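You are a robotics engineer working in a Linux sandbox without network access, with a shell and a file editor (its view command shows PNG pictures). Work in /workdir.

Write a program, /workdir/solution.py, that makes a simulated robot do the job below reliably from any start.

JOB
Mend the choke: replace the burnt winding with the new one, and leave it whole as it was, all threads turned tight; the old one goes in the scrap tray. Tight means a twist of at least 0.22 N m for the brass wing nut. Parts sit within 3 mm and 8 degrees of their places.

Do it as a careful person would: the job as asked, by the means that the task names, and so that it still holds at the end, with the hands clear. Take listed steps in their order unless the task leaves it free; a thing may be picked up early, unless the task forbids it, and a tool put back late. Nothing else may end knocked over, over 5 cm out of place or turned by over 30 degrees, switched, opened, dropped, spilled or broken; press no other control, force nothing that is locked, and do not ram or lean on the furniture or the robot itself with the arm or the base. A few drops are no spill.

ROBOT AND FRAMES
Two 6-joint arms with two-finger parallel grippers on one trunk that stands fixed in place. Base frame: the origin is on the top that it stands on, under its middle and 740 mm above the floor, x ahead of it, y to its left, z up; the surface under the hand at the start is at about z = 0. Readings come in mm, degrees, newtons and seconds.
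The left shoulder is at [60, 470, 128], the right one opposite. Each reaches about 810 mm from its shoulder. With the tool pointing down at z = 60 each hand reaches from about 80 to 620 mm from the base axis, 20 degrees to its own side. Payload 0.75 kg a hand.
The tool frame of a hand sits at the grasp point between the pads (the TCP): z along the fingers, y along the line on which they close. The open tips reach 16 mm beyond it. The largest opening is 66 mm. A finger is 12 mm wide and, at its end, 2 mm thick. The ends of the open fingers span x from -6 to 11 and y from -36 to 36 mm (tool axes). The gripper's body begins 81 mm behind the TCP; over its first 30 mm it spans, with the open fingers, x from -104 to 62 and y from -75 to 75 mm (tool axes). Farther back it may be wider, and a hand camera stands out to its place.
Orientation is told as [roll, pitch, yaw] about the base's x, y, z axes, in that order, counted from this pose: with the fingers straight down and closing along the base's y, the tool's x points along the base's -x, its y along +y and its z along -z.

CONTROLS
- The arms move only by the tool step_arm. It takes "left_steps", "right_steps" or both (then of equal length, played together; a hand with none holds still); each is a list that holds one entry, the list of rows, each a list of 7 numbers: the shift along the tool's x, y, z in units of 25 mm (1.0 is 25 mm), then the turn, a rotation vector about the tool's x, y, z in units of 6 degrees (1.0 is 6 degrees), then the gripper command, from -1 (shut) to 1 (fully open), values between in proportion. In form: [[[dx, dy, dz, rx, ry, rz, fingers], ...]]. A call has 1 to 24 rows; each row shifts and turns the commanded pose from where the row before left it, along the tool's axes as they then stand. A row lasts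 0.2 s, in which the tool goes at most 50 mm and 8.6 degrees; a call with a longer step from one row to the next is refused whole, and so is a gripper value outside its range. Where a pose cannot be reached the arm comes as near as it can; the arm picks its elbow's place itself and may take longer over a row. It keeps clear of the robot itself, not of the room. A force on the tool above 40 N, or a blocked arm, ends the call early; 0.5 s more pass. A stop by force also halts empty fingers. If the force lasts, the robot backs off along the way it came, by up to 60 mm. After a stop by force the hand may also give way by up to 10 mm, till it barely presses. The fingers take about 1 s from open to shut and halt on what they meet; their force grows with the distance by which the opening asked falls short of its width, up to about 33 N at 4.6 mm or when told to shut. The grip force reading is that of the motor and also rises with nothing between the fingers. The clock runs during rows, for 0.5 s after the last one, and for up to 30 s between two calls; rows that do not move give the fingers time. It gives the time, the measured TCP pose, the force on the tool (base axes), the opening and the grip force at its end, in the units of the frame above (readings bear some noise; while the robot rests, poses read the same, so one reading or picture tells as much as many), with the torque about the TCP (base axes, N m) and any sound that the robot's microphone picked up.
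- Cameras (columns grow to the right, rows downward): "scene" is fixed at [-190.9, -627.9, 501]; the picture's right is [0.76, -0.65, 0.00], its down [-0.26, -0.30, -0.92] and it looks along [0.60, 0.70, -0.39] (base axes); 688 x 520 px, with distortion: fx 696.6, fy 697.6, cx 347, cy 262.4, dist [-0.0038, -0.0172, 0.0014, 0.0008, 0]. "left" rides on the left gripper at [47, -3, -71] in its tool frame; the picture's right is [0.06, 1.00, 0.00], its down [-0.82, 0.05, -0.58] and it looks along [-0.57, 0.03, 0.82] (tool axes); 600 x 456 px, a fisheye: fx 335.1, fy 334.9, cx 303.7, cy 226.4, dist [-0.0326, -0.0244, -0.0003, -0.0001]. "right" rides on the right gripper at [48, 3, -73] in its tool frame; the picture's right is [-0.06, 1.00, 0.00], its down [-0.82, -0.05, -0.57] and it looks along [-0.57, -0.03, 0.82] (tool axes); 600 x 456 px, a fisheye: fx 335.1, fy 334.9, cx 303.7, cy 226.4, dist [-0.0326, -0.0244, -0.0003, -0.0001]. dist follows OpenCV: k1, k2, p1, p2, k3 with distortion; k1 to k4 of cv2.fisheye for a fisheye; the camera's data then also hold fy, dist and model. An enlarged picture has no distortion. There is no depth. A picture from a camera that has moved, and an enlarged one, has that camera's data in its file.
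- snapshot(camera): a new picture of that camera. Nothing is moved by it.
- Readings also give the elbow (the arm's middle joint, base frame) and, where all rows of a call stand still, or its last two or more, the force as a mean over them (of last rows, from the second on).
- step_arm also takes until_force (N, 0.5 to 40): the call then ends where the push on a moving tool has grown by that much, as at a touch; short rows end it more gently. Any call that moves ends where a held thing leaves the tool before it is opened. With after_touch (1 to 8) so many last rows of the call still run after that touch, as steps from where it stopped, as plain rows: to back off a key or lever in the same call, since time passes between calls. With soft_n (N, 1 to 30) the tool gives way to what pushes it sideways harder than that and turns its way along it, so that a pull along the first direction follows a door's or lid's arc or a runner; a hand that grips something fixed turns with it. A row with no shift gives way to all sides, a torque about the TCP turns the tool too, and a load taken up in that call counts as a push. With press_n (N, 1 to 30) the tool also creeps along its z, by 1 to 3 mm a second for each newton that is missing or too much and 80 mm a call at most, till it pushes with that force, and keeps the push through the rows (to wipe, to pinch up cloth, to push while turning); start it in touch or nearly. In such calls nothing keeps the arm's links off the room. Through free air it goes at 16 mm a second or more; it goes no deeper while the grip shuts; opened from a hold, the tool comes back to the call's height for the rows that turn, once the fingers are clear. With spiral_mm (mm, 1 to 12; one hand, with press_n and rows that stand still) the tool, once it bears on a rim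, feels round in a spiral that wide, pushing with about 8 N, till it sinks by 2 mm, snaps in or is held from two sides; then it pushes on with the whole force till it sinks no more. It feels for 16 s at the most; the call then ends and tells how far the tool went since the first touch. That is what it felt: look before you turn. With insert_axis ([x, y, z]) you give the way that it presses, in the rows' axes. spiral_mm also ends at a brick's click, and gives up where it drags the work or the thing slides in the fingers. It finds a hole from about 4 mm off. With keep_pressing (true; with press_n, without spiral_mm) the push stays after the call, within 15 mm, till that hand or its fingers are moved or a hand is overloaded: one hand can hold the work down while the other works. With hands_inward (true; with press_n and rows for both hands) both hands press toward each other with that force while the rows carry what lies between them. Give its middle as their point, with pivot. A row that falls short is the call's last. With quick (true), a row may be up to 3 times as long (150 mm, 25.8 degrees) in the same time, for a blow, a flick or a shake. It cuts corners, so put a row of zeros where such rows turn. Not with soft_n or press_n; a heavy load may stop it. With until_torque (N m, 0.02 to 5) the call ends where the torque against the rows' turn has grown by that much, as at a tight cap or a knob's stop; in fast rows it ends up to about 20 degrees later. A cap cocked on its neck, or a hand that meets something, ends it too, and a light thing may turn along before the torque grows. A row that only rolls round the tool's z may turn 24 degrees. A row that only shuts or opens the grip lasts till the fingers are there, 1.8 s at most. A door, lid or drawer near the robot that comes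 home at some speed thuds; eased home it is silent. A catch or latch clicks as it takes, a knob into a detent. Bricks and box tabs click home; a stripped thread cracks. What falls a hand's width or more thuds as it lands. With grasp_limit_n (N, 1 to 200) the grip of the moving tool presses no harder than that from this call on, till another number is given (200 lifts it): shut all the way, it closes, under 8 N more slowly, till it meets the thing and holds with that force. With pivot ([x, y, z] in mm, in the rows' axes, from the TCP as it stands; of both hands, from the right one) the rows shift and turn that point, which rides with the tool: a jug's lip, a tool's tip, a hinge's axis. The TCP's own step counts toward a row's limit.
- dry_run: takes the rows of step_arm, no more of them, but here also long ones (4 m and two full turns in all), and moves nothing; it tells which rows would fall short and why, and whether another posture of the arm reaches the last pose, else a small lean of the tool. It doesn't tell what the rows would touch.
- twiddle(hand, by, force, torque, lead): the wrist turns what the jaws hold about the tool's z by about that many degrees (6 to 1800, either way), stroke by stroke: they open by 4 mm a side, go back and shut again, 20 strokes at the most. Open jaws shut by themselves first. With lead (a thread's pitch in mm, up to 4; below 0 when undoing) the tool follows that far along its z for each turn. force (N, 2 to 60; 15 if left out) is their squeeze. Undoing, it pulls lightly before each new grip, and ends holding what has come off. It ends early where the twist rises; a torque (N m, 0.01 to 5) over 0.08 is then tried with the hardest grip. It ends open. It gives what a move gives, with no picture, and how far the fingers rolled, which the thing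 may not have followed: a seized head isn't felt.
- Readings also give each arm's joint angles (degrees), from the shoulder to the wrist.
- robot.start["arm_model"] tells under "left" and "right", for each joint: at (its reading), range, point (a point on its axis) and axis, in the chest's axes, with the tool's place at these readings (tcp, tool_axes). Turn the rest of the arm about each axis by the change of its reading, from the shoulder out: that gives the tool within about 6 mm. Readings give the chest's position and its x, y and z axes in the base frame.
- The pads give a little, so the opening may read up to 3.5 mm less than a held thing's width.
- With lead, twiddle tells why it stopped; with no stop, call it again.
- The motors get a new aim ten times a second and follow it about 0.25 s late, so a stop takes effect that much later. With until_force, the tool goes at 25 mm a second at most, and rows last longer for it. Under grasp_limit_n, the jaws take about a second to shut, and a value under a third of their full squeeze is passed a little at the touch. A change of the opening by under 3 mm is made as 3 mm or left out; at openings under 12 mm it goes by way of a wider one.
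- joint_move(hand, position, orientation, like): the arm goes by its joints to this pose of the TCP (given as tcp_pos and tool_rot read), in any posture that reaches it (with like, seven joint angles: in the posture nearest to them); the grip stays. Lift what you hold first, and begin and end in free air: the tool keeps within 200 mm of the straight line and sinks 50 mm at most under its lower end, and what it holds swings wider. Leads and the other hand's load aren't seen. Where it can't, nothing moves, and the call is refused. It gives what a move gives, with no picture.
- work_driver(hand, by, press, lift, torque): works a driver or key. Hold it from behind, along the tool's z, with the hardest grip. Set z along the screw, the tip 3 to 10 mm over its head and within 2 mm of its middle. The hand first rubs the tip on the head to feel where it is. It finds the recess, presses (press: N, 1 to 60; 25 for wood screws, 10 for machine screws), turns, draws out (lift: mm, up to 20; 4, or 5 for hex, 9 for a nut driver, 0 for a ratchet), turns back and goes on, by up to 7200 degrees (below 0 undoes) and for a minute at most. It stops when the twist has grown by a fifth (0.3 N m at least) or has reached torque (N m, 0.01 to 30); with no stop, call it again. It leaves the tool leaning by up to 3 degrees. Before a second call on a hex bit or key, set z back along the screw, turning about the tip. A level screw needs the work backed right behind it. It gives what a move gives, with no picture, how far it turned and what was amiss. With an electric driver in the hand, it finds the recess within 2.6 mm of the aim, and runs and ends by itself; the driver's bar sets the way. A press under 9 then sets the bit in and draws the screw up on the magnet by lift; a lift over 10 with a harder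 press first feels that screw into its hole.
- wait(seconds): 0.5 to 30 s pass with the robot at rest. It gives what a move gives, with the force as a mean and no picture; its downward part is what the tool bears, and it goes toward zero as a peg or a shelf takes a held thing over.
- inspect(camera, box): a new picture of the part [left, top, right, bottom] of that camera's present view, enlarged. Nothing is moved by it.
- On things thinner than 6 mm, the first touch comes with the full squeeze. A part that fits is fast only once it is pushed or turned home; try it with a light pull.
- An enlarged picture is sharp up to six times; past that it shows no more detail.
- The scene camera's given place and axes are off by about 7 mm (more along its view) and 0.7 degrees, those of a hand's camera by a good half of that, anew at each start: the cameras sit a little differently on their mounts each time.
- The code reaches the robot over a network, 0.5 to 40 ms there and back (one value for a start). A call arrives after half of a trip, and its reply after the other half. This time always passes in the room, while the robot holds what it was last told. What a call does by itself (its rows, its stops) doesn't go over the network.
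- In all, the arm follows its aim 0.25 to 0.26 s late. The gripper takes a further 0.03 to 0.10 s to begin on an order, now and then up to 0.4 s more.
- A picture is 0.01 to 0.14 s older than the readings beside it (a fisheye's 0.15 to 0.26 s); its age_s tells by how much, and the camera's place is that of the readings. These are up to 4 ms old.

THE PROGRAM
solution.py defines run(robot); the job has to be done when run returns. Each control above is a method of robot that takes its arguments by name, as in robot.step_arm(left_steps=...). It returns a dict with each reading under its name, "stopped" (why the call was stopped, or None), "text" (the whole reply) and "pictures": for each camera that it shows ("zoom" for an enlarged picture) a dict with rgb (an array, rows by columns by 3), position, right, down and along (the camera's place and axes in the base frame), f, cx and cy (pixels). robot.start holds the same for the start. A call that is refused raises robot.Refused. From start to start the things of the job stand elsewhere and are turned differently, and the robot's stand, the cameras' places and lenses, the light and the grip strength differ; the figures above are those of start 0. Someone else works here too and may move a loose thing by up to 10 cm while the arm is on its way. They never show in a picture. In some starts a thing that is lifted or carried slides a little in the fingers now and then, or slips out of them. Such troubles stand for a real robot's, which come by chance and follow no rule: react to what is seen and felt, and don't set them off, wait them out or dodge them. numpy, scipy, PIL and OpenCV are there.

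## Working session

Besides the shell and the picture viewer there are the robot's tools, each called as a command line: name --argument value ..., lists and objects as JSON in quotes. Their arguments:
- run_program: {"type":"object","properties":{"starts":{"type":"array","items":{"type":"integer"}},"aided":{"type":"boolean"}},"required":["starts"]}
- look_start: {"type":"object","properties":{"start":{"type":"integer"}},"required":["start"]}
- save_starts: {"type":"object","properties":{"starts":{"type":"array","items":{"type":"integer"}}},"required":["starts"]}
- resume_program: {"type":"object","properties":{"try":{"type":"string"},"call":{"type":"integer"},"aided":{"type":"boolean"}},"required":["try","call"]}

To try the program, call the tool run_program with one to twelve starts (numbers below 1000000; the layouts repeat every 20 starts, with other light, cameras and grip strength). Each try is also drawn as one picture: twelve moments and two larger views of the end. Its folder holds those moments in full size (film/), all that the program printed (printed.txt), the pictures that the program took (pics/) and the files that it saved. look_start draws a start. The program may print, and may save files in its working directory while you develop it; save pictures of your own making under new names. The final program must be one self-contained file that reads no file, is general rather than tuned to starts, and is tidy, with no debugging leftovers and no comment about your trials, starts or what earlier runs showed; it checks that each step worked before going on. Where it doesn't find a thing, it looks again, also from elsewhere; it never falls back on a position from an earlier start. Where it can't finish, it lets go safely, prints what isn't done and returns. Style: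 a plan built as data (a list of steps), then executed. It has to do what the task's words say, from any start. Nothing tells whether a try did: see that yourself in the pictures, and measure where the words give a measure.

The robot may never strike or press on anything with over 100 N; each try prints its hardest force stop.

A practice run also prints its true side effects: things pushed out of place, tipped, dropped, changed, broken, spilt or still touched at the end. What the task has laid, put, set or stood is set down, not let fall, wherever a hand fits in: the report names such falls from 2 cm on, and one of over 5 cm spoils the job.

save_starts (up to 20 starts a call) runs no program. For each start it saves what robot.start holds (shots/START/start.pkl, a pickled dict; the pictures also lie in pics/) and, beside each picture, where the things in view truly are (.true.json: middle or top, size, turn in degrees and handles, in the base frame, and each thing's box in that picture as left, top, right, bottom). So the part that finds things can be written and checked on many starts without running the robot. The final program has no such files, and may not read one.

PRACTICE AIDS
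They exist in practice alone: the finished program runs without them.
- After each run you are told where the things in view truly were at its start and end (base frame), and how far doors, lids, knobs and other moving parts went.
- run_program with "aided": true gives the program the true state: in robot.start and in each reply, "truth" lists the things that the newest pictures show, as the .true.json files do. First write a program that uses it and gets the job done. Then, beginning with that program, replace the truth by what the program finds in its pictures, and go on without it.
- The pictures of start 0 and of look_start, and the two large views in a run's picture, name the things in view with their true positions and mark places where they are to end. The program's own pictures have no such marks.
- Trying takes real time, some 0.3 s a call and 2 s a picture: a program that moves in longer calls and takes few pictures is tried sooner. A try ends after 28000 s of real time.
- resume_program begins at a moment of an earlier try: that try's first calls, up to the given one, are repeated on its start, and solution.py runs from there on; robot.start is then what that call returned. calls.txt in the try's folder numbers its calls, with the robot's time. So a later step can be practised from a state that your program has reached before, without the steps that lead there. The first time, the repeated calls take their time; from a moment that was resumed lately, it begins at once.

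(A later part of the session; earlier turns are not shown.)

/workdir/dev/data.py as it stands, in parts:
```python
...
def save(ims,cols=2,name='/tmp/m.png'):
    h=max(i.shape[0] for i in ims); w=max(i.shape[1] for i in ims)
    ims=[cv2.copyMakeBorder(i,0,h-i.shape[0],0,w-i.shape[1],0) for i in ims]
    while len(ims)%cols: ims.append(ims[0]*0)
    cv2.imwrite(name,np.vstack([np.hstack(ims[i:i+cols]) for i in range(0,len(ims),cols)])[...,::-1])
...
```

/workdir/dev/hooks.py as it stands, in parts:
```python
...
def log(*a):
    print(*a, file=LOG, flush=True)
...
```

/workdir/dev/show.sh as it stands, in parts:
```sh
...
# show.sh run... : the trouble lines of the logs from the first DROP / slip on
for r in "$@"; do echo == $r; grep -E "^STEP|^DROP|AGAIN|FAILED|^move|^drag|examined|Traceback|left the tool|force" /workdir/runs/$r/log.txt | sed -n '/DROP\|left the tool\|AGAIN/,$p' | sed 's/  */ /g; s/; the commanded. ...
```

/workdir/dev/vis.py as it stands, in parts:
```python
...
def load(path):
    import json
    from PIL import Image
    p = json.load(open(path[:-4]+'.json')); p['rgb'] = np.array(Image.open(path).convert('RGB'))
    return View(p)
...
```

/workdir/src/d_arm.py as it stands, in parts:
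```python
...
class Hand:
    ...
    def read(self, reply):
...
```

```bash
cd /workdir; for s in 53 75 76 77 78 79 80 81 82 83 84 85; do echo == $s; grep -E "AGAIN|left the tool|force on|Traceback|examined|^drag" runs/025_start$s/log.txt | sed 's/  */ /g; s/; the commanded.*//' | cut -c1-170; done; grep -n -B8 -A3 "was stopped" runs/025_start80/log.txt | cut -c1-260
```

```text
== 53
 !! 306 step_arm stopped in row 10 (left hand): the held thing left the tool
AGAIN the left hand was stopped
 examined yoke 0.69 0.69 o056.jpg err [ 0.7 -0.6 0.8] ttilt 0 at [369.2 61.7 74.8] yaw 88.0 tilt 0.8
== 75
== 76
== 77
== 78
AGAIN the fingers missed the right nut
== 79
== 80
 !! 319 step_arm stopped in row 6 (left hand): the held thing left the tool
AGAIN the left hand was stopped
 examined yoke 0.71 0.71 o057.jpg err [-2.2 -1.1 3.9] ttilt 0 at [419.5 -4. 3.9] yaw 100.3 tilt 4.7
 !! 427 step_arm stopped in row 6 (left hand): the force on the tool passed its limit at 40 N (the readings are from after the stop)
AGAIN the left hand was stopped
 !! 428 step_arm stopped in row 7 (left hand): the force on the tool passed its limit at 40 N (the readings are from after the stop)
AGAIN the left hand was stopped
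AGAIN the left nut is not seen at its place
 examined left nut 0.70 0.70 o098.jpg err [-0.4 1.8 5.6] ttilt 0 at [333.1 146.2 5.9] yaw -112.0 tilt 0.6
== 81
AGAIN the left bush is not seen at its place
 examined left bush 0.79 0.79 o094.jpg err [-0.2 1.3 2.5] ttilt 0 at [355. 212.5 3. ] yaw -138.6 tilt 0.2
== 82
AGAIN the fingers missed the right nut
== 83
AGAIN the fingers missed the right nut
== 84
== 85
AGAIN the bar is not seen at its place
 examined bar 0.90 0.90 o080.jpg err [ 1.4 -0.6 0.6] ttilt 0 at [413. 240. 1.1] yaw -91.7 tilt 7.2
305-  locate 0.74 197.32 [ 0.73  0.21 -0.06 -0.18 -0.04 -0.06]
306-  see yoke 0.81 194.86 [ 0.22 -0.01 -0.27  0.21 -0.17  0.06] o055.jpg err [ 0.1 -0.1 -0.1] ttilt 0 at [307.5  -7.7  73.9] yaw -90.4 tilt 0.4
307-   drive l t=502 mv [0.9 0.6 0.5] miss [-0.05 -0.37 -0.3   0.09  0.08  0.05] dq [ 0.02  0.17 -0.25  0.02  0.19  0.08] bias [-0.07  0.8   0.13  0.07 -0.08 -0.14] band [0.13 1.18 0.37 0.1  0.14 0.12] F [1.7, -2.8, -0.1] 
308-  shut 23.80
309-   drive l t=505 mv [ 0.1  0.2 13.1] miss [-0.86  0.08  3.66 -0.26 -0.22  0.02] dq [ 0.1  -0.49  0.15 -0.07 -0.    0.13] bias [-0.07  0.8   0.13  0.07 -0.08 -0.14] band [0.13 1.18 0.37 0.1  0.14 0.12] F [-2.4, 2.7, -7.6] 
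310-  locate 0.73 111.50 [-0.2   0.38  0.12 -0.15 -0.03 -0.03]
311-  see yoke 0.86 194.74 [ 0.25  0.15 -0.04 -0.16  0.03 -0.05] o056.jpg err [ 0.7 -0.  -0.5] ttilt 0 at [307.1  -7.6  90.5] yaw -90.4 tilt 0.4 held [ 0.43  0.08 -0.19 -0.16 -0.1   0.  ]
312-  !! 319 step_arm stopped in row 6 (left hand): the held thing left the tool; the commanded pose is now the measured one | t: 508.0 left joints allow a turn about the tool's z of: [140.0, -200.0] heard: thud stopped in row 6 (left hand): the held thing lef
313:   drive l t=508 mv [156.8 205.7 -45.1] miss [-149.19 -194.8    99.98   -1.42    0.98   -1.31] dq [ 28.21   3.57 -25.25  -0.47  19.53  28.4 ] bias [-0.07  0.8   0.13  0.07 -0.08 -0.14] band [0.13 1.18 0.37 0.1  0.14 0.12] F [3.0, -6.4, 3.4] the left hand w
314:AGAIN the left hand was stopped
315-   drive l t=515 mv [ 29.2 362.3  57.7] miss [-2.17  1.45  2.9  -1.57 -0.56  0.07] dq [-1.13 -1.06  0.58  1.46 -0.34 -1.11] bias [-0.05  0.99  0.24 -0.03 -0.12 -0.1 ] band [0.13 1.17 0.37 0.09 0.14 0.12] F [-2.7, 0.8, -2.5] 
316-   drive r t=520 mv [-48.4 331.7  -3.2] miss [-1.75 -1.86  4.96  0.36 -0.14  0.01] dq [ 0.06 -1.43  1.72  0.04 -0.66  0.05] bias [ 0.03  1.01  0.02  0.02 -0.02 -0.05] band [0.15 1.05 0.35 0.13 0.16 0.16] F [-6.9, -12.9, -5.9] 
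317-  locate 0.82 177.74 [ 0.81  1.42 -0.45 -0.15 -0.33 -0.1 ]
--
417-   drive l t=682 mv [-0.8  0.3  1.1] miss [-0.2   1.35  0.29  0.27  0.01 -0.03] dq [-0.01 -0.15  0.22 -0.18  0.14 -0.01] bias [ 0.06  0.82 -0.35  0.01 -0.06  0.06] band [0.14 1.32 0.25 0.11 0.12 0.15] F [-6.9, 9.6, -3.0] 
418-   drive l t=683 mv [ 0.2 -1.3 -0.3] miss [ 0.2  -0.64  1.32 -0.24 -0.07 -0.06] dq [-0.01 -0.1  -0.05  0.11 -0.07 -0.09] bias [ 0.06  0.85 -0.33 -0.03 -0.04  0.06] band [0.14 1.33 0.24 0.1  0.11 0.15] F [-0.5, 0.6, -1.5] 
419-   drive l t=685 mv [-0.2  0.6 -1.3] miss [-0.45  0.48 -0.03  0.06  0.12  0.19] dq [-0.01 -0.09  0.18  0.04  0.02  0.17] bias [ 0.06  0.88 -0.37 -0.04 -0.06  0.03] band [0.14 1.34 0.23 0.1  0.11 0.15] F [-8.1, 9.1, -3.0] 
420-  shut 23.80
421-   drive l t=689 mv [-0.1  0.1 14. ] miss [ 0.42 -0.31  2.56 -0.16 -0.25 -0.01] dq [ 0.02 -0.25 -0.01 -0.08 -0.04  0.01] bias [ 0.06  0.88 -0.37 -0.04 -0.06  0.03] band [0.14 1.34 0.23 0.1  0.11 0.15] F [-2.7, 2.6, -7.6] 
422-  locate 0.74 75.05 [-0.16 -0.01 -0.26 -0.03  0.03 -0.03]
423-  see yoke 0.88 193.57 [ 0.37 -0.35  0.11  0.16  0.23 -0.05] o072.jpg err [-0.2  1.9  1. ] ttilt 0 at [423.3  -1.7  17. ] yaw 101.0 tilt 0.8 held [-0.28  0.05  0.08 -0.    0.03  0.11]
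424-  !! 427 step_arm stopped in row 6 (left hand): the force on the tool passed its limit at 40 N (the readings are from after the stop); the commanded pose is now the measured one | t: 691.1 left joints allow a turn about the tool's z of: [310.0, -30.0] stop
425:   drive l t=691 mv [-118.   -11.5   70.3] miss [106.52  12.2  -70.35   5.79  13.42 175.18] dq [ -9.94  17.37 -18.15   0.38   2.53 165.88] bias [ 0.06  0.88 -0.37 -0.04 -0.06  0.03] band [0.14 1.34 0.23 0.1  0.11 0.15] F [-2.1, 0.8, -3.4] the left hand was
426:AGAIN the left hand was stopped
427-  !! 428 step_arm stopped in row 7 (left hand): the force on the tool passed its limit at 40 N (the readings are from after the stop); the commanded pose is now the measured one | t: 693.0 left joints allow a turn about the tool's z of: [300.0, -40.0] stop
428:   drive l t=693 mv [-124.5   24.4  185.1] miss [ 119.33  -23.1  -188.84    6.1    10.01  142.49] dq [ -9.24  26.71 -10.96   0.23 -12.9  132.69] bias [ 0.06  0.88 -0.37 -0.04 -0.06  0.03] band [0.14 1.34 0.23 0.1  0.11 0.15] F [-0.8, -1.1, -4.2] the left h
429:AGAIN the left hand was stopped
430-   drive l t=701 mv [-119.3   23.1  188.8] miss [-0.29  1.58 15.18 -1.85 -1.57  0.23] dq [ 0.12 -1.86  0.11 -0.45 -0.66  0.23] bias [ 0.06  1.2  -0.18  0.   -0.02  0.02] band [0.14 1.31 0.24 0.1  0.11 0.15] F [2.1, -5.2, -3.0] 
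431-  locate 0.78 52.67 [ 0.11  0.19  0.11 -0.14  0.19  0.21]
432-move yoke left [307.38  -7.59  74.  ] -90.42 slant 0.00 lean 2.46 0.03
```

View /workdir/runs/025_start80/film.png

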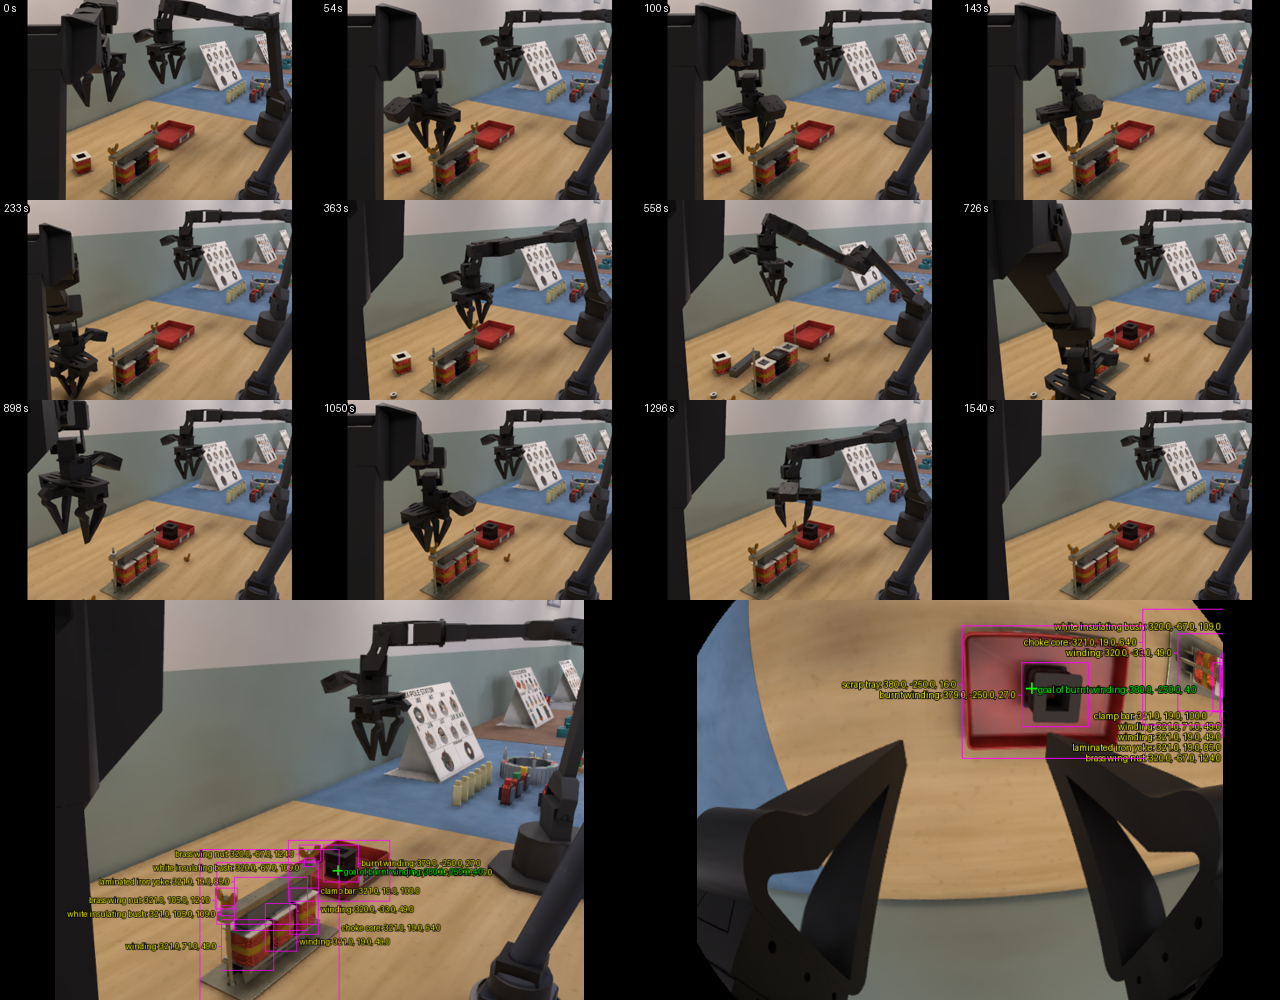

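```bash
cd /workdir; for s in 78 82 83; do echo == $s; grep -n -B11 "fingers missed" runs/025_start$s/log.txt | sed 's/  */ /g; s/band.*F/F/' | cut -c1-190; done; python3 - <<'E'
import pickle
C=pickle.load(open('runs/025_start80/calls.pkl','rb'))
for i in range(422,431):
    k,kw,r=C[i]
    print(i+1,k,r.get('left_joint angles'),r.get('left_tcp_pos'),r.get('left_tool_rot'),r.get('left_force'))
E
```

```text
== 78
880-STEP tighten right nut call 893 t 1340.2
881- drive l t=1348 mv [-43.4 195.8 65.4] miss [ 0.7 -1.13 1.18 -0.27 -0.14 -0.09] dq [ 0.02 0.05 -0.28 0.19 -0. -0.07] bias [-0.01 0.46 0.6 0.08 -0.37 0.17] F [1.0, 0.0, 0.2] 
882- drive r t=1353 mv [-13.8 355.8 -69.7] miss [-0.52 -0.39 -2.62 -0.46 -0.09 0.2 ] dq [ 0.14 0.06 0.4 -0.32 -0.12 -0.11] bias [ 0.17 1.06 0.33 0.04 -0.34 0.19] F [7.2, 12.0, 4.2] 
883- locate 0.70 509.89 [-0.12 -0.17 -1.73 0.25 -0.19 0.22]
884- see right nut 0.72 165.46 [-0.19 -0.27 0.72 -0.3 -0.09 0.49] o158.jpg err [-0.3 0. 1.3] ttilt 0 at [354.2 -11.6 115.6] yaw -55.0 tilt 0.3
885- locate 0.71 136.82 [ 0.15 0.65 2.04 -0.19 -0.17 -0.26]
886- see right nut 0.80 46.29 [ 0.14 0.08 -1.27 -0.04 0.09 -0.06] o159.jpg err [ 0.2 -0.1 0. ] ttilt 0 at [354.7 -11.6 114.3] yaw -55.1 tilt 0.1
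887- drive r t=1358 mv [ 0.6 1.4 -28.7] miss [ 0.12 -1.12 -0.07 -0.24 -0.23 -0.16] dq [ 0.04 -0.21 0.42 -0.32 -0.11 0.19] bias [ 0.16 1.1 0.24 0.15 -0.36 0.15] F [-1.4, -4.0, -2.1] 
888- drive r t=1359 mv [-0.1 1.1 0.1] miss [ 0.09 0.32 3.37 0.25 -0.21 0.24] dq [ 0.02 -0.22 -0.24 -0.04 0.11 -0.23] bias [ 0.14 1.39 0.33 0.18 -0.38 0.22] F [4.6, 6.2, 2.8] 
889- drive r t=1361 mv [-0.1 -0.3 -3.4] miss [ 0.4 0.13 -2.47 -0.26 -0.01 -0.27] dq [ 0.03 0.34 -0.15 -0.16 0.04 0.28] bias [ 0.13 1.25 0.35 0.23 -0.38 0.14] F [-2.6, -5.3, -3.7] 
890- shut 14.50
891:AGAIN the fingers missed the right nut
== 82
844- drive r t=1258 mv [ 0.1 -1.3 -1.5] miss [-0.85 -0.43 0.86 -0.1 -0.04 -0.16] dq [ 0.08 -0.21 0.21 -0.1 0.04 0.23] bias [ 0.06 0.83 -0.4 0.1 0.21 0.06] F [8.6, 12.8, 4.0] 
845- drive r t=1259 mv [ 0.9 0.4 -0.9] miss [-0.5 -0.17 0.34 0.09 0.06 -0.2 ] dq [-0. -0.2 0.3 0.1 -0.15 0.2 ] bias [ 0.07 0.88 -0.43 0.08 0.21 0.03] F [0.9, 0.7, -1.1] 
846- shut 12.80
847- stroke 160.00 159.34 80.22 12.80 [ 0.07 -0.05 0.04] 114.55
848- locate 0.70 206.14 [-0.62 -0.17 0.31 0.06 -0.21 0.14]
849- see right nut 0.76 60.29 [-0.13 -0. -0.32 -0.13 -0.06 0.37] o150.jpg err [ 0.6 -0.1 -0.1] ttilt 0 at [372. -15.8 114.2] yaw 159.0 tilt 0.1
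850- drive r t=1272 mv [ 0.4 0.5 -0.7] miss [-0.31 -0.71 3.63 0.18 -0.11 -0.11] dq [-0.02 -0.43 0.08 0. 0.13 0.1 ] bias [ 0.07 1.02 -0.43 0.07 0.18 0.02] F [-3.9, -6.3, -2.6] 
851- drive r t=1273 mv [ 0.3 0.7 -3.6] miss [ 0.11 -0.06 6.13 0.19 -0.31 -0.08] dq [ 0.04 -0.21 -0.78 -0.15 0.66 0.13] bias [ 0.07 1.18 -0.35 0.07 0.09 0. ] F [-7.6, -11.7, -4.9] 
852- drive r t=1275 mv [-0.1 0.1 -6.1] miss [ 0.78 0.54 -7.37 -0.55 0.28 -0.15] dq [-0. 0.88 -0.2 -0.09 -0.06 0.13] bias [ 0.07 0.94 -0.35 0.09 0.12 -0.01] F [9.2, 14.0, 3.2] 
853- drive r t=1276 mv [-0.8 -0.5 7.4] miss [-0.33 0.39 -2.88 -0.13 0.22 0.27] dq [ 0.01 0.26 0.07 0.11 -0.09 -0.25] bias [ 0.07 0.84 -0.37 0.07 0.15 0.01] F [9.6, 14.2, 3.6] 
854- shut 14.40
855:AGAIN the fingers missed the right nut
== 83
153-STEP undo right nut call 148 t 228.6
154- drive l t=237 mv [ 61. 132.7 191.9] miss [ 0.23 -0.25 -2.23 -0.08 0.66 0.11] dq [-0.14 0.46 -0.04 0.27 0.2 -0.02] bias [-0.02 0.42 0.16 0.02 -0.11 -0.04] F [-1.4, -0.3, -4.5] 
155- drive r t=241 mv [ 24.4 332.2 -67.8] miss [ 0.64 0.31 3.68 0.16 -0.3 0.04] dq [ 0.02 0.08 -0.86 -0.15 0.48 -0.03] bias [ 0.03 0.97 -0.06 -0.01 -0.06 0.03] F [-9.2, -12.6, -5.6] 
156- locate 0.72 498.48 [ 1.26 0.27 3.09 -0.04 0.49 -0. ]
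157- see right nut 0.76 162.52 [-0.04 -0.61 0.81 -0.18 0.02 -0.1 ] o027.jpg err [-0.6 0. 0.5] ttilt 0 at [357.4 -23.6 114.8] yaw -89.4 tilt 0.2
158- locate 0.80 72.63 [-0.17 -0.23 -1.64 0.18 0.33 -0.25]
159- see right nut 0.79 46.09 [-0.14 -0.21 -1.13 0.09 -0.08 -0.01] o028.jpg err [-0.2 0.2 -0.6] ttilt 0 at [357.8 -23.5 113.7] yaw -89.4 tilt 0.1
160- drive r t=246 mv [ 0.6 -0.3 -25.7] miss [ 0.95 -0.02 2.5 0.2 -0.13 -0.01] dq [-0.09 -0.01 -0.47 0.02 0.24 -0.06] bias [ 0.06 1.09 0.02 -0.01 -0.1 0.05] F [-9.3, -12.2, -5.3] 
161- drive r t=248 mv [-0.9 0. -2.5] miss [ 0.72 0.16 -2.41 0.1 -0.07 -0.02] dq [-0.05 -0.05 0.55 0. -0.62 -0.06] bias [ 0.08 1.08 0.05 -0.01 0.08 0.09] F [-5.8, -7.7, -4.9] 
162- drive r t=249 mv [-0.7 -0.2 2.4] miss [-0.38 0.12 -1.5 -0.32 0.15 0.02] dq [ 0.06 0.36 -0.37 -0.06 0.35 0.06] bias [ 0.06 0.98 0.03 -0.01 0.02 0.07] F [-4.0, -5.1, -3.0] 
163- shut 14.60
164:AGAIN the fingers missed the right nut
423 step_arm [49.0, 52.1, 0.0, 45.5, 4.3, 79.1, 150.4] [430.7, 20.7, 26.9] [2.1, 5.0, 102.2] [13.6, -13.9, 3.2]
424 step_arm [49.0, 51.3, 0.0, 43.9, 4.2, 81.2, 150.4] [431.0, 20.5, 43.5] [1.9, 5.2, 102.1] [-2.7, 2.6, -7.6]
425 snapshot None None None None
426 inspect None None None None
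427 step_arm [49.8, 51.0, 0.0, 44.4, 4.2, 83.0, 135.7] [419.5, 21.2, 43.5] [1.9, 4.0, 86.4] [-2.1, 0.8, -3.4]
428 step_arm [50.3, 51.0, 0.0, 45.1, 4.0, 83.5, 130.0] [414.4, 22.5, 39.7] [2.2, 3.3, 80.2] [-0.8, -1.1, -4.2]
429 step_arm [57.0, 26.9, 0.0, 55.0, 3.5, 92.9, 28.7] [324.2, 40.7, 212.3] [-5.5, -3.0, -28.5] [9.8, -12.8, -0.9]
430 step_arm [59.6, 22.4, 0.0, 56.1, 3.3, 95.7, -2.5] [294.7, 47.2, 243.7] [-3.0, -5.9, -62.4] [2.1, -5.2, -3.0]
431 snapshot None None None None
```

```bash
cd /workdir; python3 - <<'E'
import glob,re,numpy as np
for f in sorted(glob.glob('runs/025_*/log.txt')):
    L=open(f).read().split('\n'); step=''; out={}; k=0; free={'left':[], 'right':[]}
    for l in L:
        if l.startswith('STEP'): k+=1; step=l.split(' call')[0][5:]
        m=re.match(r'  stroke (\S+) (\S+) \S+ \S+ \[(.*)\]',l)
        if m:
            tz=float(m[3].split()[2])
            if step.startswith('tighten'): out.setdefault((k,step[8]),[]).append((float(m[2]),tz))
            if step.startswith('run_down'): free[step.split()[1]].append(tz)
    print(f[9:16],'free L %.2f R %.2f'%(np.max(free['left']),np.max(free['right'])),' | '.join(s[1]+' '+' '.join('%d:%.2f'%v for v in vs[-4:])+' n=%d'%len(vs) for s,vs in out.items()))
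E
grep -h "heard" runs/02[45]_*/log.txt | grep -o "heard: [a-z]*" | sort | uniq -c
```

```text
start53 free L 0.10 R 0.10 l 2:0.47 2:0.48 1:0.50 1:0.54 n=16 | r 1:0.48 1:0.49 1:0.47 1:0.51 n=15 | l 21:-0.02 2:0.45 1:0.58 n=3
start75 free L 0.09 R 0.09 l 1:0.45 2:0.50 1:0.50 1:0.51 n=19 | r 2:0.47 1:0.48 1:0.50 1:0.52 n=14 | l 2:0.32 2:0.50 1:0.50 0:0.59 n=5
start76 free L 0.11 R 0.07 l 1:0.49 1:0.49 1:0.50 1:0.52 n=16 | r 1:0.48 1:0.42 2:0.45 1:0.57 n=14 | l 28:-0.08 1:0.34 2:0.48 1:0.54 n=4
start77 free L 0.10 R 0.11 l 3:0.36 2:0.46 1:0.46 1:0.51 n=14 | r 1:0.43 2:0.41 2:0.47 1:0.52 n=11 | l 21:-0.08 2:0.36 1:0.66 n=3
start78 free L 0.09 R 0.09 l 2:0.46 1:0.47 2:0.49 1:0.51 n=15 | r 2:0.42 2:0.45 1:0.40 2:0.51 n=10 | l 28:-0.08 1:0.32 2:0.50 1:0.54 n=4
start79 free L 0.11 R 0.09 l 2:0.38 2:0.43 2:0.45 1:0.51 n=17 | r 1:0.46 2:0.49 1:0.50 1:0.53 n=16 | l 22:-0.07 1:0.36 2:0.54 n=3
start80 free L 0.09 R 0.08 l 1:0.40 2:0.44 2:0.46 1:0.52 n=16 | r 2:0.48 1:0.48 1:0.47 1:0.51 n=15 | l 29:-0.05 2:0.31 2:0.59 n=3
start81 free L 0.10 R 0.08 l 2:0.46 1:0.48 1:0.49 1:0.53 n=16 | r 2:0.47 1:0.49 1:0.48 1:0.57 n=14 | l 25:-0.06 2:0.37 2:0.51 n=3
start82 free L 0.12 R 0.07 l 2:0.44 2:0.43 2:0.44 2:0.54 n=15 | r 2:0.43 2:0.47 1:0.48 1:0.51 n=15 | l 32:-0.05 1:0.46 1:0.64 n=3
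start83 free L 0.09 R 0.10 l 2:0.40 2:0.46 1:0.50 1:0.51 n=13 | r 1:0.50 1:0.48 1:0.49 1:0.54 n=19 | l 22:0.00 1:0.43 1:0.69 n=3
start84 free L 0.08 R 0.08 l 2:0.42 2:0.44 1:0.47 1:0.52 n=17 | r 2:0.39 2:0.49 1:0.50 1:0.51 n=15 | l 2:0.32 3:0.50 1:0.46 2:0.53 n=5
start85 free L 0.09 R 0.11 l 2:0.43 1:0.40 2:0.48 1:0.53 n=13 | r 2:0.46 2:0.44 2:0.46 1:0.52 n=13 | l 23:-0.03 1:0.47 1:0.57 n=3
      2 heard: thud
```

```bash
cd /workdir; cat src/c_vision.py
```

```text
# ---------------------------------------------------------------- pictures

class View:
    """One picture with its lens."""

    def __init__(self, picture):
        self.f = np.array([picture['f'], picture.get('fy', picture['f'])])
        self.c = np.array([picture['cx'], picture['cy']])
        self.bend = picture['dist'] if picture.get('model') == 'fisheye' else None
        axes = np.c_[picture['right'], picture['down'], picture['along']]
        self.told = rigid(pose(picture['position'], axes))
        self.image = cv2.GaussianBlur(picture['rgb'].astype(np.float32), (0, 0), 0.7)
        self.size = np.array(self.image.shape[1::-1])
        self.maps = None

    def stretch(self, angle):
        k, a = self.bend, angle * angle
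        return 1 + a * (k[0] + a * (k[1] + a * (k[2] + a * k[3])))

    def project(self, P):
        if self.bend is None:
            return P[..., :2] / np.maximum(P[..., 2:], 1.0) * self.f + self.c
        r = np.hypot(P[..., 0], P[..., 1]) + 1e-9
        angle = np.minimum(np.arctan2(r, P[..., 2]), 1.3)
        return P[..., :2] * (angle * self.stretch(angle) / r)[..., None] * self.f + self.c

    def inside(self, U):
        ok = ((U > 4) & (U < self.size - 5)).all(-1)
        return ok if self.bend is None else ok & (norm((U - self.c) / self.f, axis=-1) < 0.93)

    def sample(self, U):
        return cv2.remap(self.image, U.astype(np.float32), None, cv2.INTER_LINEAR, borderMode=cv2.BORDER_REPLICATE)

    def tones(self):
        """Sorts the pixels by how their colour differs from the table's."""
        L = np.log(cv2.GaussianBlur(self.image, (0, 0), 1.0) + 6)
        colour = np.dstack([L[..., 0] - L[..., 1], L[..., 1] - L[..., 2], L.mean(2)])
        warm = (colour[..., 0] > 0.1) & (colour[..., 0] < 0.45) & (colour[..., 1] > 0.15) & (colour[..., 2] > 3.9)
        red, yellow, light = (colour - (np.median(colour[warm], 0) if warm.any() else 0)).transpose(2, 0, 1)
        return np.select([light < -1.05, red > 0.27, yellow > 0.17, (red < -0.075) | (yellow < -0.15)],
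                         [DARK, RED, BRASS, PALE], WOOD).astype(np.uint8)

    def edge_maps(self):
        """How strong the edges of each of eight directions are near each pixel, from coarse to fine."""
        if self.maps is None:
            image = cv2.GaussianBlur(self.image, (0, 0), 1.0)
            grey = image.mean(2, keepdims=True)
            image = np.concatenate([grey, 1.4 * (image - grey)], 2)
            gx, gy = cv2.Sobel(image, cv2.CV_32F, 1, 0) / 8, cv2.Sobel(image, cv2.CV_32F, 0, 1) / 8
            xx, xy, yy = (gx * gx).sum(2), (gx * gy).sum(2), (gy * gy).sum(2)
            power, angle = (xx + yy) / (grey[..., 0] + 40) ** 2, np.arctan2(2 * xy, xx - yy)
            layers = [power / (power + FAINT ** 2) * np.maximum(0, np.cos(angle - k * math.pi / 4)) ** 2
                      for k in range(8)]
            self.maps = [np.stack([cv2.GaussianBlur(cv2.dilate(m, np.ones((r, r))), (0, 0), r / 2) for m in layers])
                         for r in (9, 5, 3)]
        return self.maps

    def edges_across(self, U, along, reach):
        """The edges met on a line across each piece: the line's direction, their offsets and strengths."""
        across = np.c_[-along[:, 1], along[:, 0]] / (norm(along, axis=1)[:, None] + 1e-9)
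        steps = np.arange(-reach - 2, reach + 3.0)
        grid = (U[:, None, None] + along[:, None, None] * np.linspace(-0.8, 0.8, 5)[:, None, None]
                + across[:, None, None] * steps[:, None])
        profile = self.sample(grid.reshape(len(U), -1, 2)).reshape(len(U), 5, -1, 3).mean(1)
        slope = (profile[:, 2:] - profile[:, :-2]) / 2
        grey = slope.mean(2, keepdims=True)
        g = np.sqrt(grey[..., 0] ** 2 + 2 * ((slope - grey) ** 2).sum(2))
        a, b, c = g[:, :-2], g[:, 1:-1], g[:, 2:]
        power = (b / (profile[:, 2:-2].mean(2) + 40)) ** 2
        strength = np.where((b >= a) & (b > c), power / (power + FAINT ** 2), 0)
        return across, steps[2:-2] + (strength > 0) * 0.5 * (a - c) / np.minimum(a - 2 * b + c, -1e-6), strength


FAINT = 0.03        # the relative contrast of an edge that counts half


class Fit:
    """Where a shape was seen: its pose, the offset from the guess, the share of its edges that were
    found, the amount of edge in view and the information matrix of the offset."""

    def __init__(self, T, offset, score=0.0, amount=0.0, information=np.zeros((6, 6))):
        self.T, self.offset, self.score, self.amount, self.information = rigid(T), offset, score, amount, information


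class Sight:
    """Pictures from one place of a camera, the wide one first.  `blinds` lists what may hide a shape,
    as (shape, pose, margin)."""

    def __init__(self, view, camera):
        self.views, self.camera, self.shows_choke = [view], camera, False

    def pixels(self, view, P):
        return view.project(apply(inv(self.camera), P))

    def visible(self, shape, T, P, blinds):
        eye = apply(inv(T), self.camera[:3, 3])
        P = P + (eye - P) * (0.8 / norm(eye - P, axis=1))[:, None]
        ok = ~shape.hides(eye, P, -0.05)
        for other, at, margin in blinds:
            M = inv(at) @ T
            ok[ok] = ~other.hides(apply(M, eye), apply(M, P[ok]), margin)
        return ok

    def pieces(self, view, shape, T, blinds, length=10.0):
        """The visible edges cut into pieces of so many pixels: their middles, half lengths and weights."""
        eye, E = apply(inv(T), self.camera[:3, 3]), shape.edges
        one, two = [((eye - E[:, :3]) * E[:, k:k + 3]).sum(1) > 0 for k in (6, 9)]
        E = E[(one != two) | (one & (E[:, 12] > 0))]
        A, run = E[:, :3], E[:, 3:6] - E[:, :3]
        ray = A + run / 2 - eye
        seen = norm(np.cross(run, ray), axis=1) / (ray * ray).sum(1) * view.f[0]
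        count = np.clip(np.round(seen / length), 1, 120).astype(int)
        i = np.repeat(np.arange(len(E)), count)
        k = np.arange(len(i)) - np.repeat(np.cumsum(count) - count, count)
        H = run[i] / count[i, None] / 2
        P, W = A[i] + H * (2 * k[:, None] + 1), E[i, 13] * np.minimum(1, (seen / count)[i] / length)
        ok = view.inside(self.pixels(view, apply(T, P))) & (W > 0.03)
        ok[ok] = self.visible(shape, T, P[ok], blinds)
        return P[ok], H[ok], W[ok]

    def search(self, view, shape, guess, pivot, doubt, blinds, seed=0):
        """The likely offset (about the pivot, of covariance `doubt`) at which most edges agree."""
        P, H, W = self.pieces(view, shape, guess, blinds, 12.0)
        if len(P) < 4:
            return np.zeros(6)
        rng = np.random.default_rng(seed)
        if len(P) > 200:
            k = rng.choice(len(P), 200, replace=False, p=W / W.sum())
            P, H, W = P[k], H[k], np.ones(200)
        direction = direction_of(self.pixels(view, apply(guess, P + H)) - self.pixels(view, apply(guess, P)))
        Q, M, root = apply(inv(pivot) @ guess, P), inv(self.camera) @ pivot, np.linalg.cholesky(doubt)
        Z = np.vstack([np.zeros(6), rng.normal(size=(2500, 6)) * 1.2])
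        for scale, step in ((0, 0.3), (0, 0.15), (1, 0.1), (1, 0.05), (2, 0.03), (2, 0)):
            D = Z @ root.T
            U = view.project(Q @ (M[:3, :3] @ turn(D[:, 3:])).transpose(0, 2, 1) + apply(M, D[:, :3])[:, None])
            U = U.round().astype(int).clip(0, view.size - 1)
            score = view.edge_maps()[scale][direction, U[..., 1], U[..., 0]] @ W / W.sum() - 0.004 * (Z * Z).sum(1)
            best = Z[np.argsort(-score)[:30]]
            Z = np.vstack([best, np.repeat(best, 20, 0) + rng.normal(size=(600, 6)) * step])
        return root @ best[0]

    def refine(self, views, shape, guess, pivot, doubt, blinds, offset=np.zeros(6), widths=(4, 2.5, 1.5, 1)):
        """Draws the shape's edges onto the pictures' edges, looking ever nearer to them."""
        M, prior = inv(pivot) @ guess, np.linalg.inv(doubt)
        for width in widths:
            T, found = pivot @ twist(offset) @ M, []
            nudged = [pivot @ twist(offset + e) @ M for e in np.eye(6) * 0.01]
            for view in views:
                P, H, W = self.pieces(view, shape, T, blinds)
                if len(P) > 2:
                    U = self.pixels(view, apply(T, P))
                    along = self.pixels(view, apply(T, P + H)) - U
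                    across, at, strength = view.edges_across(U, along, int(2.5 * width + 2))
                    J = [((self.pixels(view, apply(N, P)) - U) * across).sum(1) / 0.01 for N in nudged]
                    found.append((np.array(J).T, at, strength, W))
            if not found:
                return Fit(guess, np.zeros(6))
            J, at, strength, W = map(np.concatenate, zip(*found))
            step = np.zeros(6)
            for _ in range(5):
                belief = strength * np.exp(-0.5 * ((at - (J @ step)[:, None]) / width) ** 2)
                total = belief.sum(1)
                weighted = J.T * (W * total / (total + 0.15) / width ** 2)
                information = weighted @ J
                step = np.linalg.solve(information + prior,
                                       weighted @ ((belief * at).sum(1) / (total + 1e-9)) - prior @ offset)
            offset = offset + step
        score = W @ (strength * np.exp(-0.5 * ((at - (J @ step)[:, None]) / 1.3) ** 2)).max(1) / W.sum()
        return Fit(pivot @ twist(offset) @ M, offset, score, W.sum(), information)

    def fit(self, shape, guess, pivot, doubt, blinds=(), searches=1):
        """The best of the fits that start from the guess itself and from some searches round it."""
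        fits = []
        for k in range(searches + 1):
            start = self.search(self.views[0], shape, guess, pivot, doubt, blinds, k) if k else np.zeros(6)
            fit = self.refine(self.views[:1], shape, guess, pivot, doubt, blinds, start)
            if len(self.views) > 1:
                fit = self.refine(self.views, shape, guess, pivot, doubt, blinds, fit.offset, (4, 2.5, 1.5, 1.2))
            fits.append(fit)
        return max(fits, key=lambda f: f.score - 0.002 * f.offset @ np.linalg.solve(doubt, f.offset))

    def tones_at(self, tones, P):
        U = self.pixels(self.views[0], P)
        V = U.round().astype(int).clip(0, self.views[0].size - 1)
        return np.where(self.views[0].inside(U), tones[V[..., 1], V[..., 0]], HIDDEN)

    def unexplained(self, blinds):
        """The picture's tones, with all that is known blotted out."""
        view = self.views[0]
        tones = view.tones()
        for shape, T, _ in blinds:
            for solid in shape.solids:
                U = self.pixels(view, apply(T, np.vstack([solid.corners, solid.skin])))
                outline = cv2.convexHull(U.astype(np.int32))
                cv2.fillConvexPoly(tones, outline, HIDDEN)
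                cv2.polylines(tones, [outline], True, HIDDEN, 5)
        return tones

    def hunt(self, shape, rests, tones, count=4):
        """Likely poses, judged by the tones, of a shape that lies anywhere on the table in one of the rests."""
        step = min(8, shape.radius / 4)
        places = table_grid(np.arange(110, 620, step), np.arange(-440, 441, step))
        places = places[self.tones_at(tones, places + [0, 0, shape.middle[2]]) & np.bitwise_or.reduce(shape.tones) > 0]
        near, found = table_grid(*[np.linspace(-1.6, 1.6, 31) * (shape.radius + 8)] * 2), []
        for rest in rests if len(places) else ():
            eye = apply(inv(rest), self.camera[:3, 3] - np.median(places, 0))
            front = np.flatnonzero(self.visible(shape, pose(np.median(places, 0)) @ rest, shape.points, ()))
            front = front[::len(front) // 80 + 1]
            ring = near[shape.hides(eye, apply(inv(rest), near), 12) & ~shape.hides(eye, apply(inv(rest), near), 3)]
            seen = self.tones_at(tones, places[:, None] + apply(rest, shape.points[front]))
            around = self.tones_at(tones, places[:, None] + ring[::len(ring) // 50 + 1])
            score = ((seen & shape.tones[front] > 0) * 1.0 - (seen == WOOD)).mean(1) + 0.5 * (around == WOOD).mean(1)
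            found += [(score[k], pose(places[k]) @ rest) for k in np.argsort(-score)[:60] if score[k] > 0.45]
        best = []
        for _, T in sorted(found, key=lambda f: -f[0]):
            if len(best) < count and all(norm(gap(T, B)[:3]) > shape.radius / 2 or norm(gap(T, B)[3:]) > 20 for B in best):
                best.append(T)
        return best

    def find(self, shape, rests, blinds, height=2.0, tilt=0.7):
        """The pose of a shape that lies anywhere in view, or None; so unsure are its height and tilt."""
        tones, fits = self.unexplained(blinds), []
        for T in self.hunt(shape, rests, tones):
            reach = min(10, shape.radius / 3)
            for scale in (1, 0.7, 0.4):
                doubt = spread(reach, reach, height, tilt, tilt, 0.01 if shape is BUSH else 9) * scale ** 2
                fit = self.fit(shape, T, pose(apply(T, shape.middle)), doubt, blinds, 2)
                T = fit.T
            front = self.visible(shape, T, shape.points, ())
            seen = self.tones_at(tones, apply(T, shape.points[front]))
            in_view, right = (seen != HIDDEN).mean(), (seen & shape.tones[front] > 0).mean()
            note('    candidate', fit.score, fit.amount, in_view, right / (in_view + 1e-6), T[:3, 3], yaw_of(T))
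            if fit.score > 0.6 and in_view > (0.4 if fit.amount > 150 else 0.6) and right > 0.55 * in_view:
                fits.append(fit)
                if fit.score > 0.68 and fit.amount > 150:
                    break
        return max(fits, key=lambda f: f.score).T if fits else None


class Evidence:
    """What a picture says for or against points and edges that would belong to none of the known things."""

    def __init__(self, sight, blinds):
        self.view, self.back = sight.views[0], inv(sight.camera)
        self.eye, self.tones = sight.camera[:3, 3], self.view.tones()
        self.known = sight.unexplained(blinds) == HIDDEN
        self.depth = np.full(self.known.shape, np.inf, np.float32)
        depth, strange = self.depth.copy(), np.ones((8, *self.known.shape), np.float32)
        for shape, T, _ in blinds[1:]:
            _, pixel, seen = self.pixels(apply(T, shape.points))
            np.minimum.at(depth, pixel, np.where(seen, norm(apply(T, shape.points) - self.eye, axis=1) + 20, np.inf))
            P, H, _ = sight.pieces(self.view, shape, T, [blind for blind in blinds if blind[1] is not T])
            A, B = [sight.pixels(self.view, apply(T, ends)) for ends in (P - H, P + H)]
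            for a, b, k in zip(A.round().astype(int), B.round().astype(int), direction_of(B - A)):
                for layer in (k - 1, k, k + 1):
                    cv2.line(strange[layer % 8], a, b, 0.35, 7)
        self.depth[self.known] = cv2.erode(depth, np.ones((11, 11)))[self.known]
        self.depth[sight.unexplained(blinds[:1]) == HIDDEN] = 0
        self.edges = [(edges * strange - 0.25).astype(np.float16) for edges in self.view.edge_maps()]
        self.view.maps = None

    def pixels(self, P):
        """Where the points fall in the picture, their pixels, and whether they can be seen."""
        Q = apply(self.back, P)
        U = self.view.project(Q)
        pixel = tuple(np.moveaxis(U.round().astype(int).clip(0, self.view.size - 1), -1, 0)[::-1])
        return U, pixel, self.view.inside(U) & (norm(Q, axis=-1) < self.depth[pixel])

    def by_tones(self, P, tones):
        _, pixel, seen = self.pixels(P)
        return (seen * np.where(self.tones[pixel] & tones > 0, 1 - 0.7 * self.known[pixel], -1)).mean(1)

    def by_edges(self, A, B, normals, scale):
        (U, pixel, seen), V = self.pixels(A), self.view.project(apply(self.back, B))
        front = np.logical_or(*[((self.eye - A) * normal).sum(2) > 0 for normal in normals])
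        return (self.edges[scale][(direction_of(V - U), *pixel)] * seen * front).sum(1, float) / (front.sum(1) + 1)


class Rummage:
    """The search for a shape that lies anyhow: on its side, leaning, or on other things.  Random poses are
    laid on the ground, and those that agree best with all the evidence are bred.  Poses are kept as arrays:
    R of the shape's axes and p of its middle."""

    def __init__(self, evidence, shape, ground):
        self.evidence, self.shape, self.ground = evidence, shape, ground
        self.rng = np.random.default_rng(len(evidence))
        skin = np.vstack([np.c_[solid.skin - shape.middle, np.full(len(solid.skin), solid.tone)] for solid in shape.solids])
        skin = self.rng.choice(skin, 40, replace=False)
        self.skin, self.tone = skin[:, :3], skin[:, 3].astype(int)
        E = shape.edges[shape.edges[:, 12] > 0]
        length = np.r_[0, np.cumsum(norm(E[:, 3:6] - E[:, :3], axis=1))]
        k, share = np.divmod(np.interp((np.arange(90) + 0.5) / 90 * length[-1], length, np.arange(len(length))), 1)
        E = E[k.astype(int)]
        run, self.normals = E[:, 3:6] - E[:, :3], (E[:, 6:9], E[:, 9:12])
        self.edge, self.run = E[:, :3] + run * share[:, None] - shape.middle, run / norm(run, axis=1)[:, None]

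    def scatter(self, last, n=10000):
        """Poses on the ground, most of them near the last one, and their scores."""
        rng = self.rng
        p = np.where(rng.random((n, 1)) < 0.6, apply(last, self.shape.middle) + rng.normal(size=(n, 3)) * [50, 50, 0],
                     rng.uniform([110, -440, 0], [660, 440, 0], (n, 3)))
        yaw = np.where(rng.random(n) < 0.4, yaw_of(last) + 12 * rng.normal(size=n), rng.uniform(0, 360, n))
        tilt = rng.normal(size=(n, 2)) * rng.choice([0, 8, 30], (n, 2)) + rng.choice([0, 0, 90], (n, 1)) * [1, 0]
        R = Rotation.from_euler('xyz', np.c_[tilt, yaw], degrees=True).as_matrix()
        p[:, 2] += self.ground.lack(placed(R, p, self.skin), 0)
        return R, p, sum(e.by_tones(placed(R, p, self.skin[:12]), self.tone[:12]) for e in self.evidence)

    def score(self, R, p, scale):
        P, A, B = [placed(R, p, points) for points in (self.skin, self.edge, self.edge + self.run)]
        normals, sunk = [placed(R, 0 * p, normal) for normal in self.normals], self.ground.lack(P, 0)
        at_robots_feet = (p[:, 0] < 100) | (np.hypot(p[:, 0] - 60, abs(p[:, 1]) - 470) < 170)
        return (sum(e.by_edges(A, B, normals, scale) + 0.3 * e.by_tones(P, self.tone) for e in self.evidence)
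                - 0.02 * (sunk - 3).clip(0) + 0.005 * sunk.clip(None, 0) - len(self.evidence) * at_robots_feet)

    def breed(self, R, p, score, keep, step, scale):
        """Variations on the best poses, each of another kind, and their scores."""
        order, size = np.argsort(-score)[:30000], np.ptp(self.shape.points, axis=0)
        kind = np.c_[p[order] / (8 + size[0] / 16), 5 * R[order, :, 0] * np.sign(R[order, :1, 0]), 2 * abs(R[order, 2, 2])]
        best = order[np.sort(np.unique(kind.round(), axis=0, return_index=True)[1])[:keep]]
        parents = np.tile(best, max(2, 3000 // keep))
        D = self.rng.normal(size=(len(parents), 6)) * self.rng.uniform(0, step, (len(parents), 1))
        D[:len(best)] = 0
        p = p[parents] + np.einsum('nij,nj->ni', R[parents], D[:, :3] * (2 + size / 20))
        R = R[parents] @ turn(np.degrees(D[:, 3:] * 5 / [size[1], size[0], size[0]]))
        return R, p, self.score(R, p, scale)

    def poses(self, last, count=4):
        R, p, score = map(np.concatenate, zip(*[self.scatter(last) for _ in range(24)]))
        for stage in [(4000, 2, 0), (1000, 2, 0)] + [(250, 1.5, 0)] * 4 + [(100, 0.8, 1)] * 4 + [(50, 0.4, 2)] * 3:
            R, p, score = self.breed(R, p, score, *stage)
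        best = []
        for i in np.argsort(-score):
            if len(best) < count and all(norm(p[i] - p[k]) > self.shape.radius / 4
                                         or abs(R[i].T @ R[k]).diagonal().min() < 0.96 for k in best):
                best.append(i)
        note('  rummage', score[best], p[best].round())
        return [pose(p[i], R[i]) @ pose(-self.shape.middle) for i in best]


def polish(looks, shape, T):
    """Fits a shape to one (sight, blinds) after another; gives the mean score and the pose."""
    for scale in (1, 0.25):
        fits = []
        for sight, blinds in looks:
            doubt = spread(3, 3, 3, 6, 4, 0.01 if shape is BUSH else 4) * scale
            fits.append(sight.fit(shape, T, T @ pose(shape.middle), doubt, blinds, int(scale)))
            if fits[-1].score > 0.45 and fits[-1].amount > 20:
                T = fits[-1].T
    return sum(fit.score * fit.amount for fit in fits) / (sum(fit.amount for fit in fits) + 10), T


def placed(R, p, P):
    return P @ R.transpose(0, 2, 1) + p[:, None]


def direction_of(along):
    """Which of the eight edge maps belongs to an edge that runs this way in the picture."""
    return np.round(np.arctan2(along[..., 0], -along[..., 1]) / np.pi * 8).astype(int) % 8


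def table_grid(xs, ys):
    x, y = np.meshgrid(xs, ys)
    return np.c_[x.ravel(), y.ravel(), np.zeros(x.size)]
```

```bash
cd /workdir/dev; python3 - <<'E'
from data import *
ims=[]
for run in ['025_start53','025_start76','025_start79','025_start81']:
    D=load(run)
    recs=[d for d in D.values() if d['part']=='new winding' and len(d['pics'])>1]
    for d in (recs[0],recs[1],recs[-1]):
        v=d['pics'][1] if d is not recs[-1] else d['pics'][0]
        im=cv2.imdecode(v['rgb'],1); ims.append(cv2.resize(im,(420,420 if d is not recs[-1] else 320)))
save(ims,3)
E
```

```text
(no output)
```

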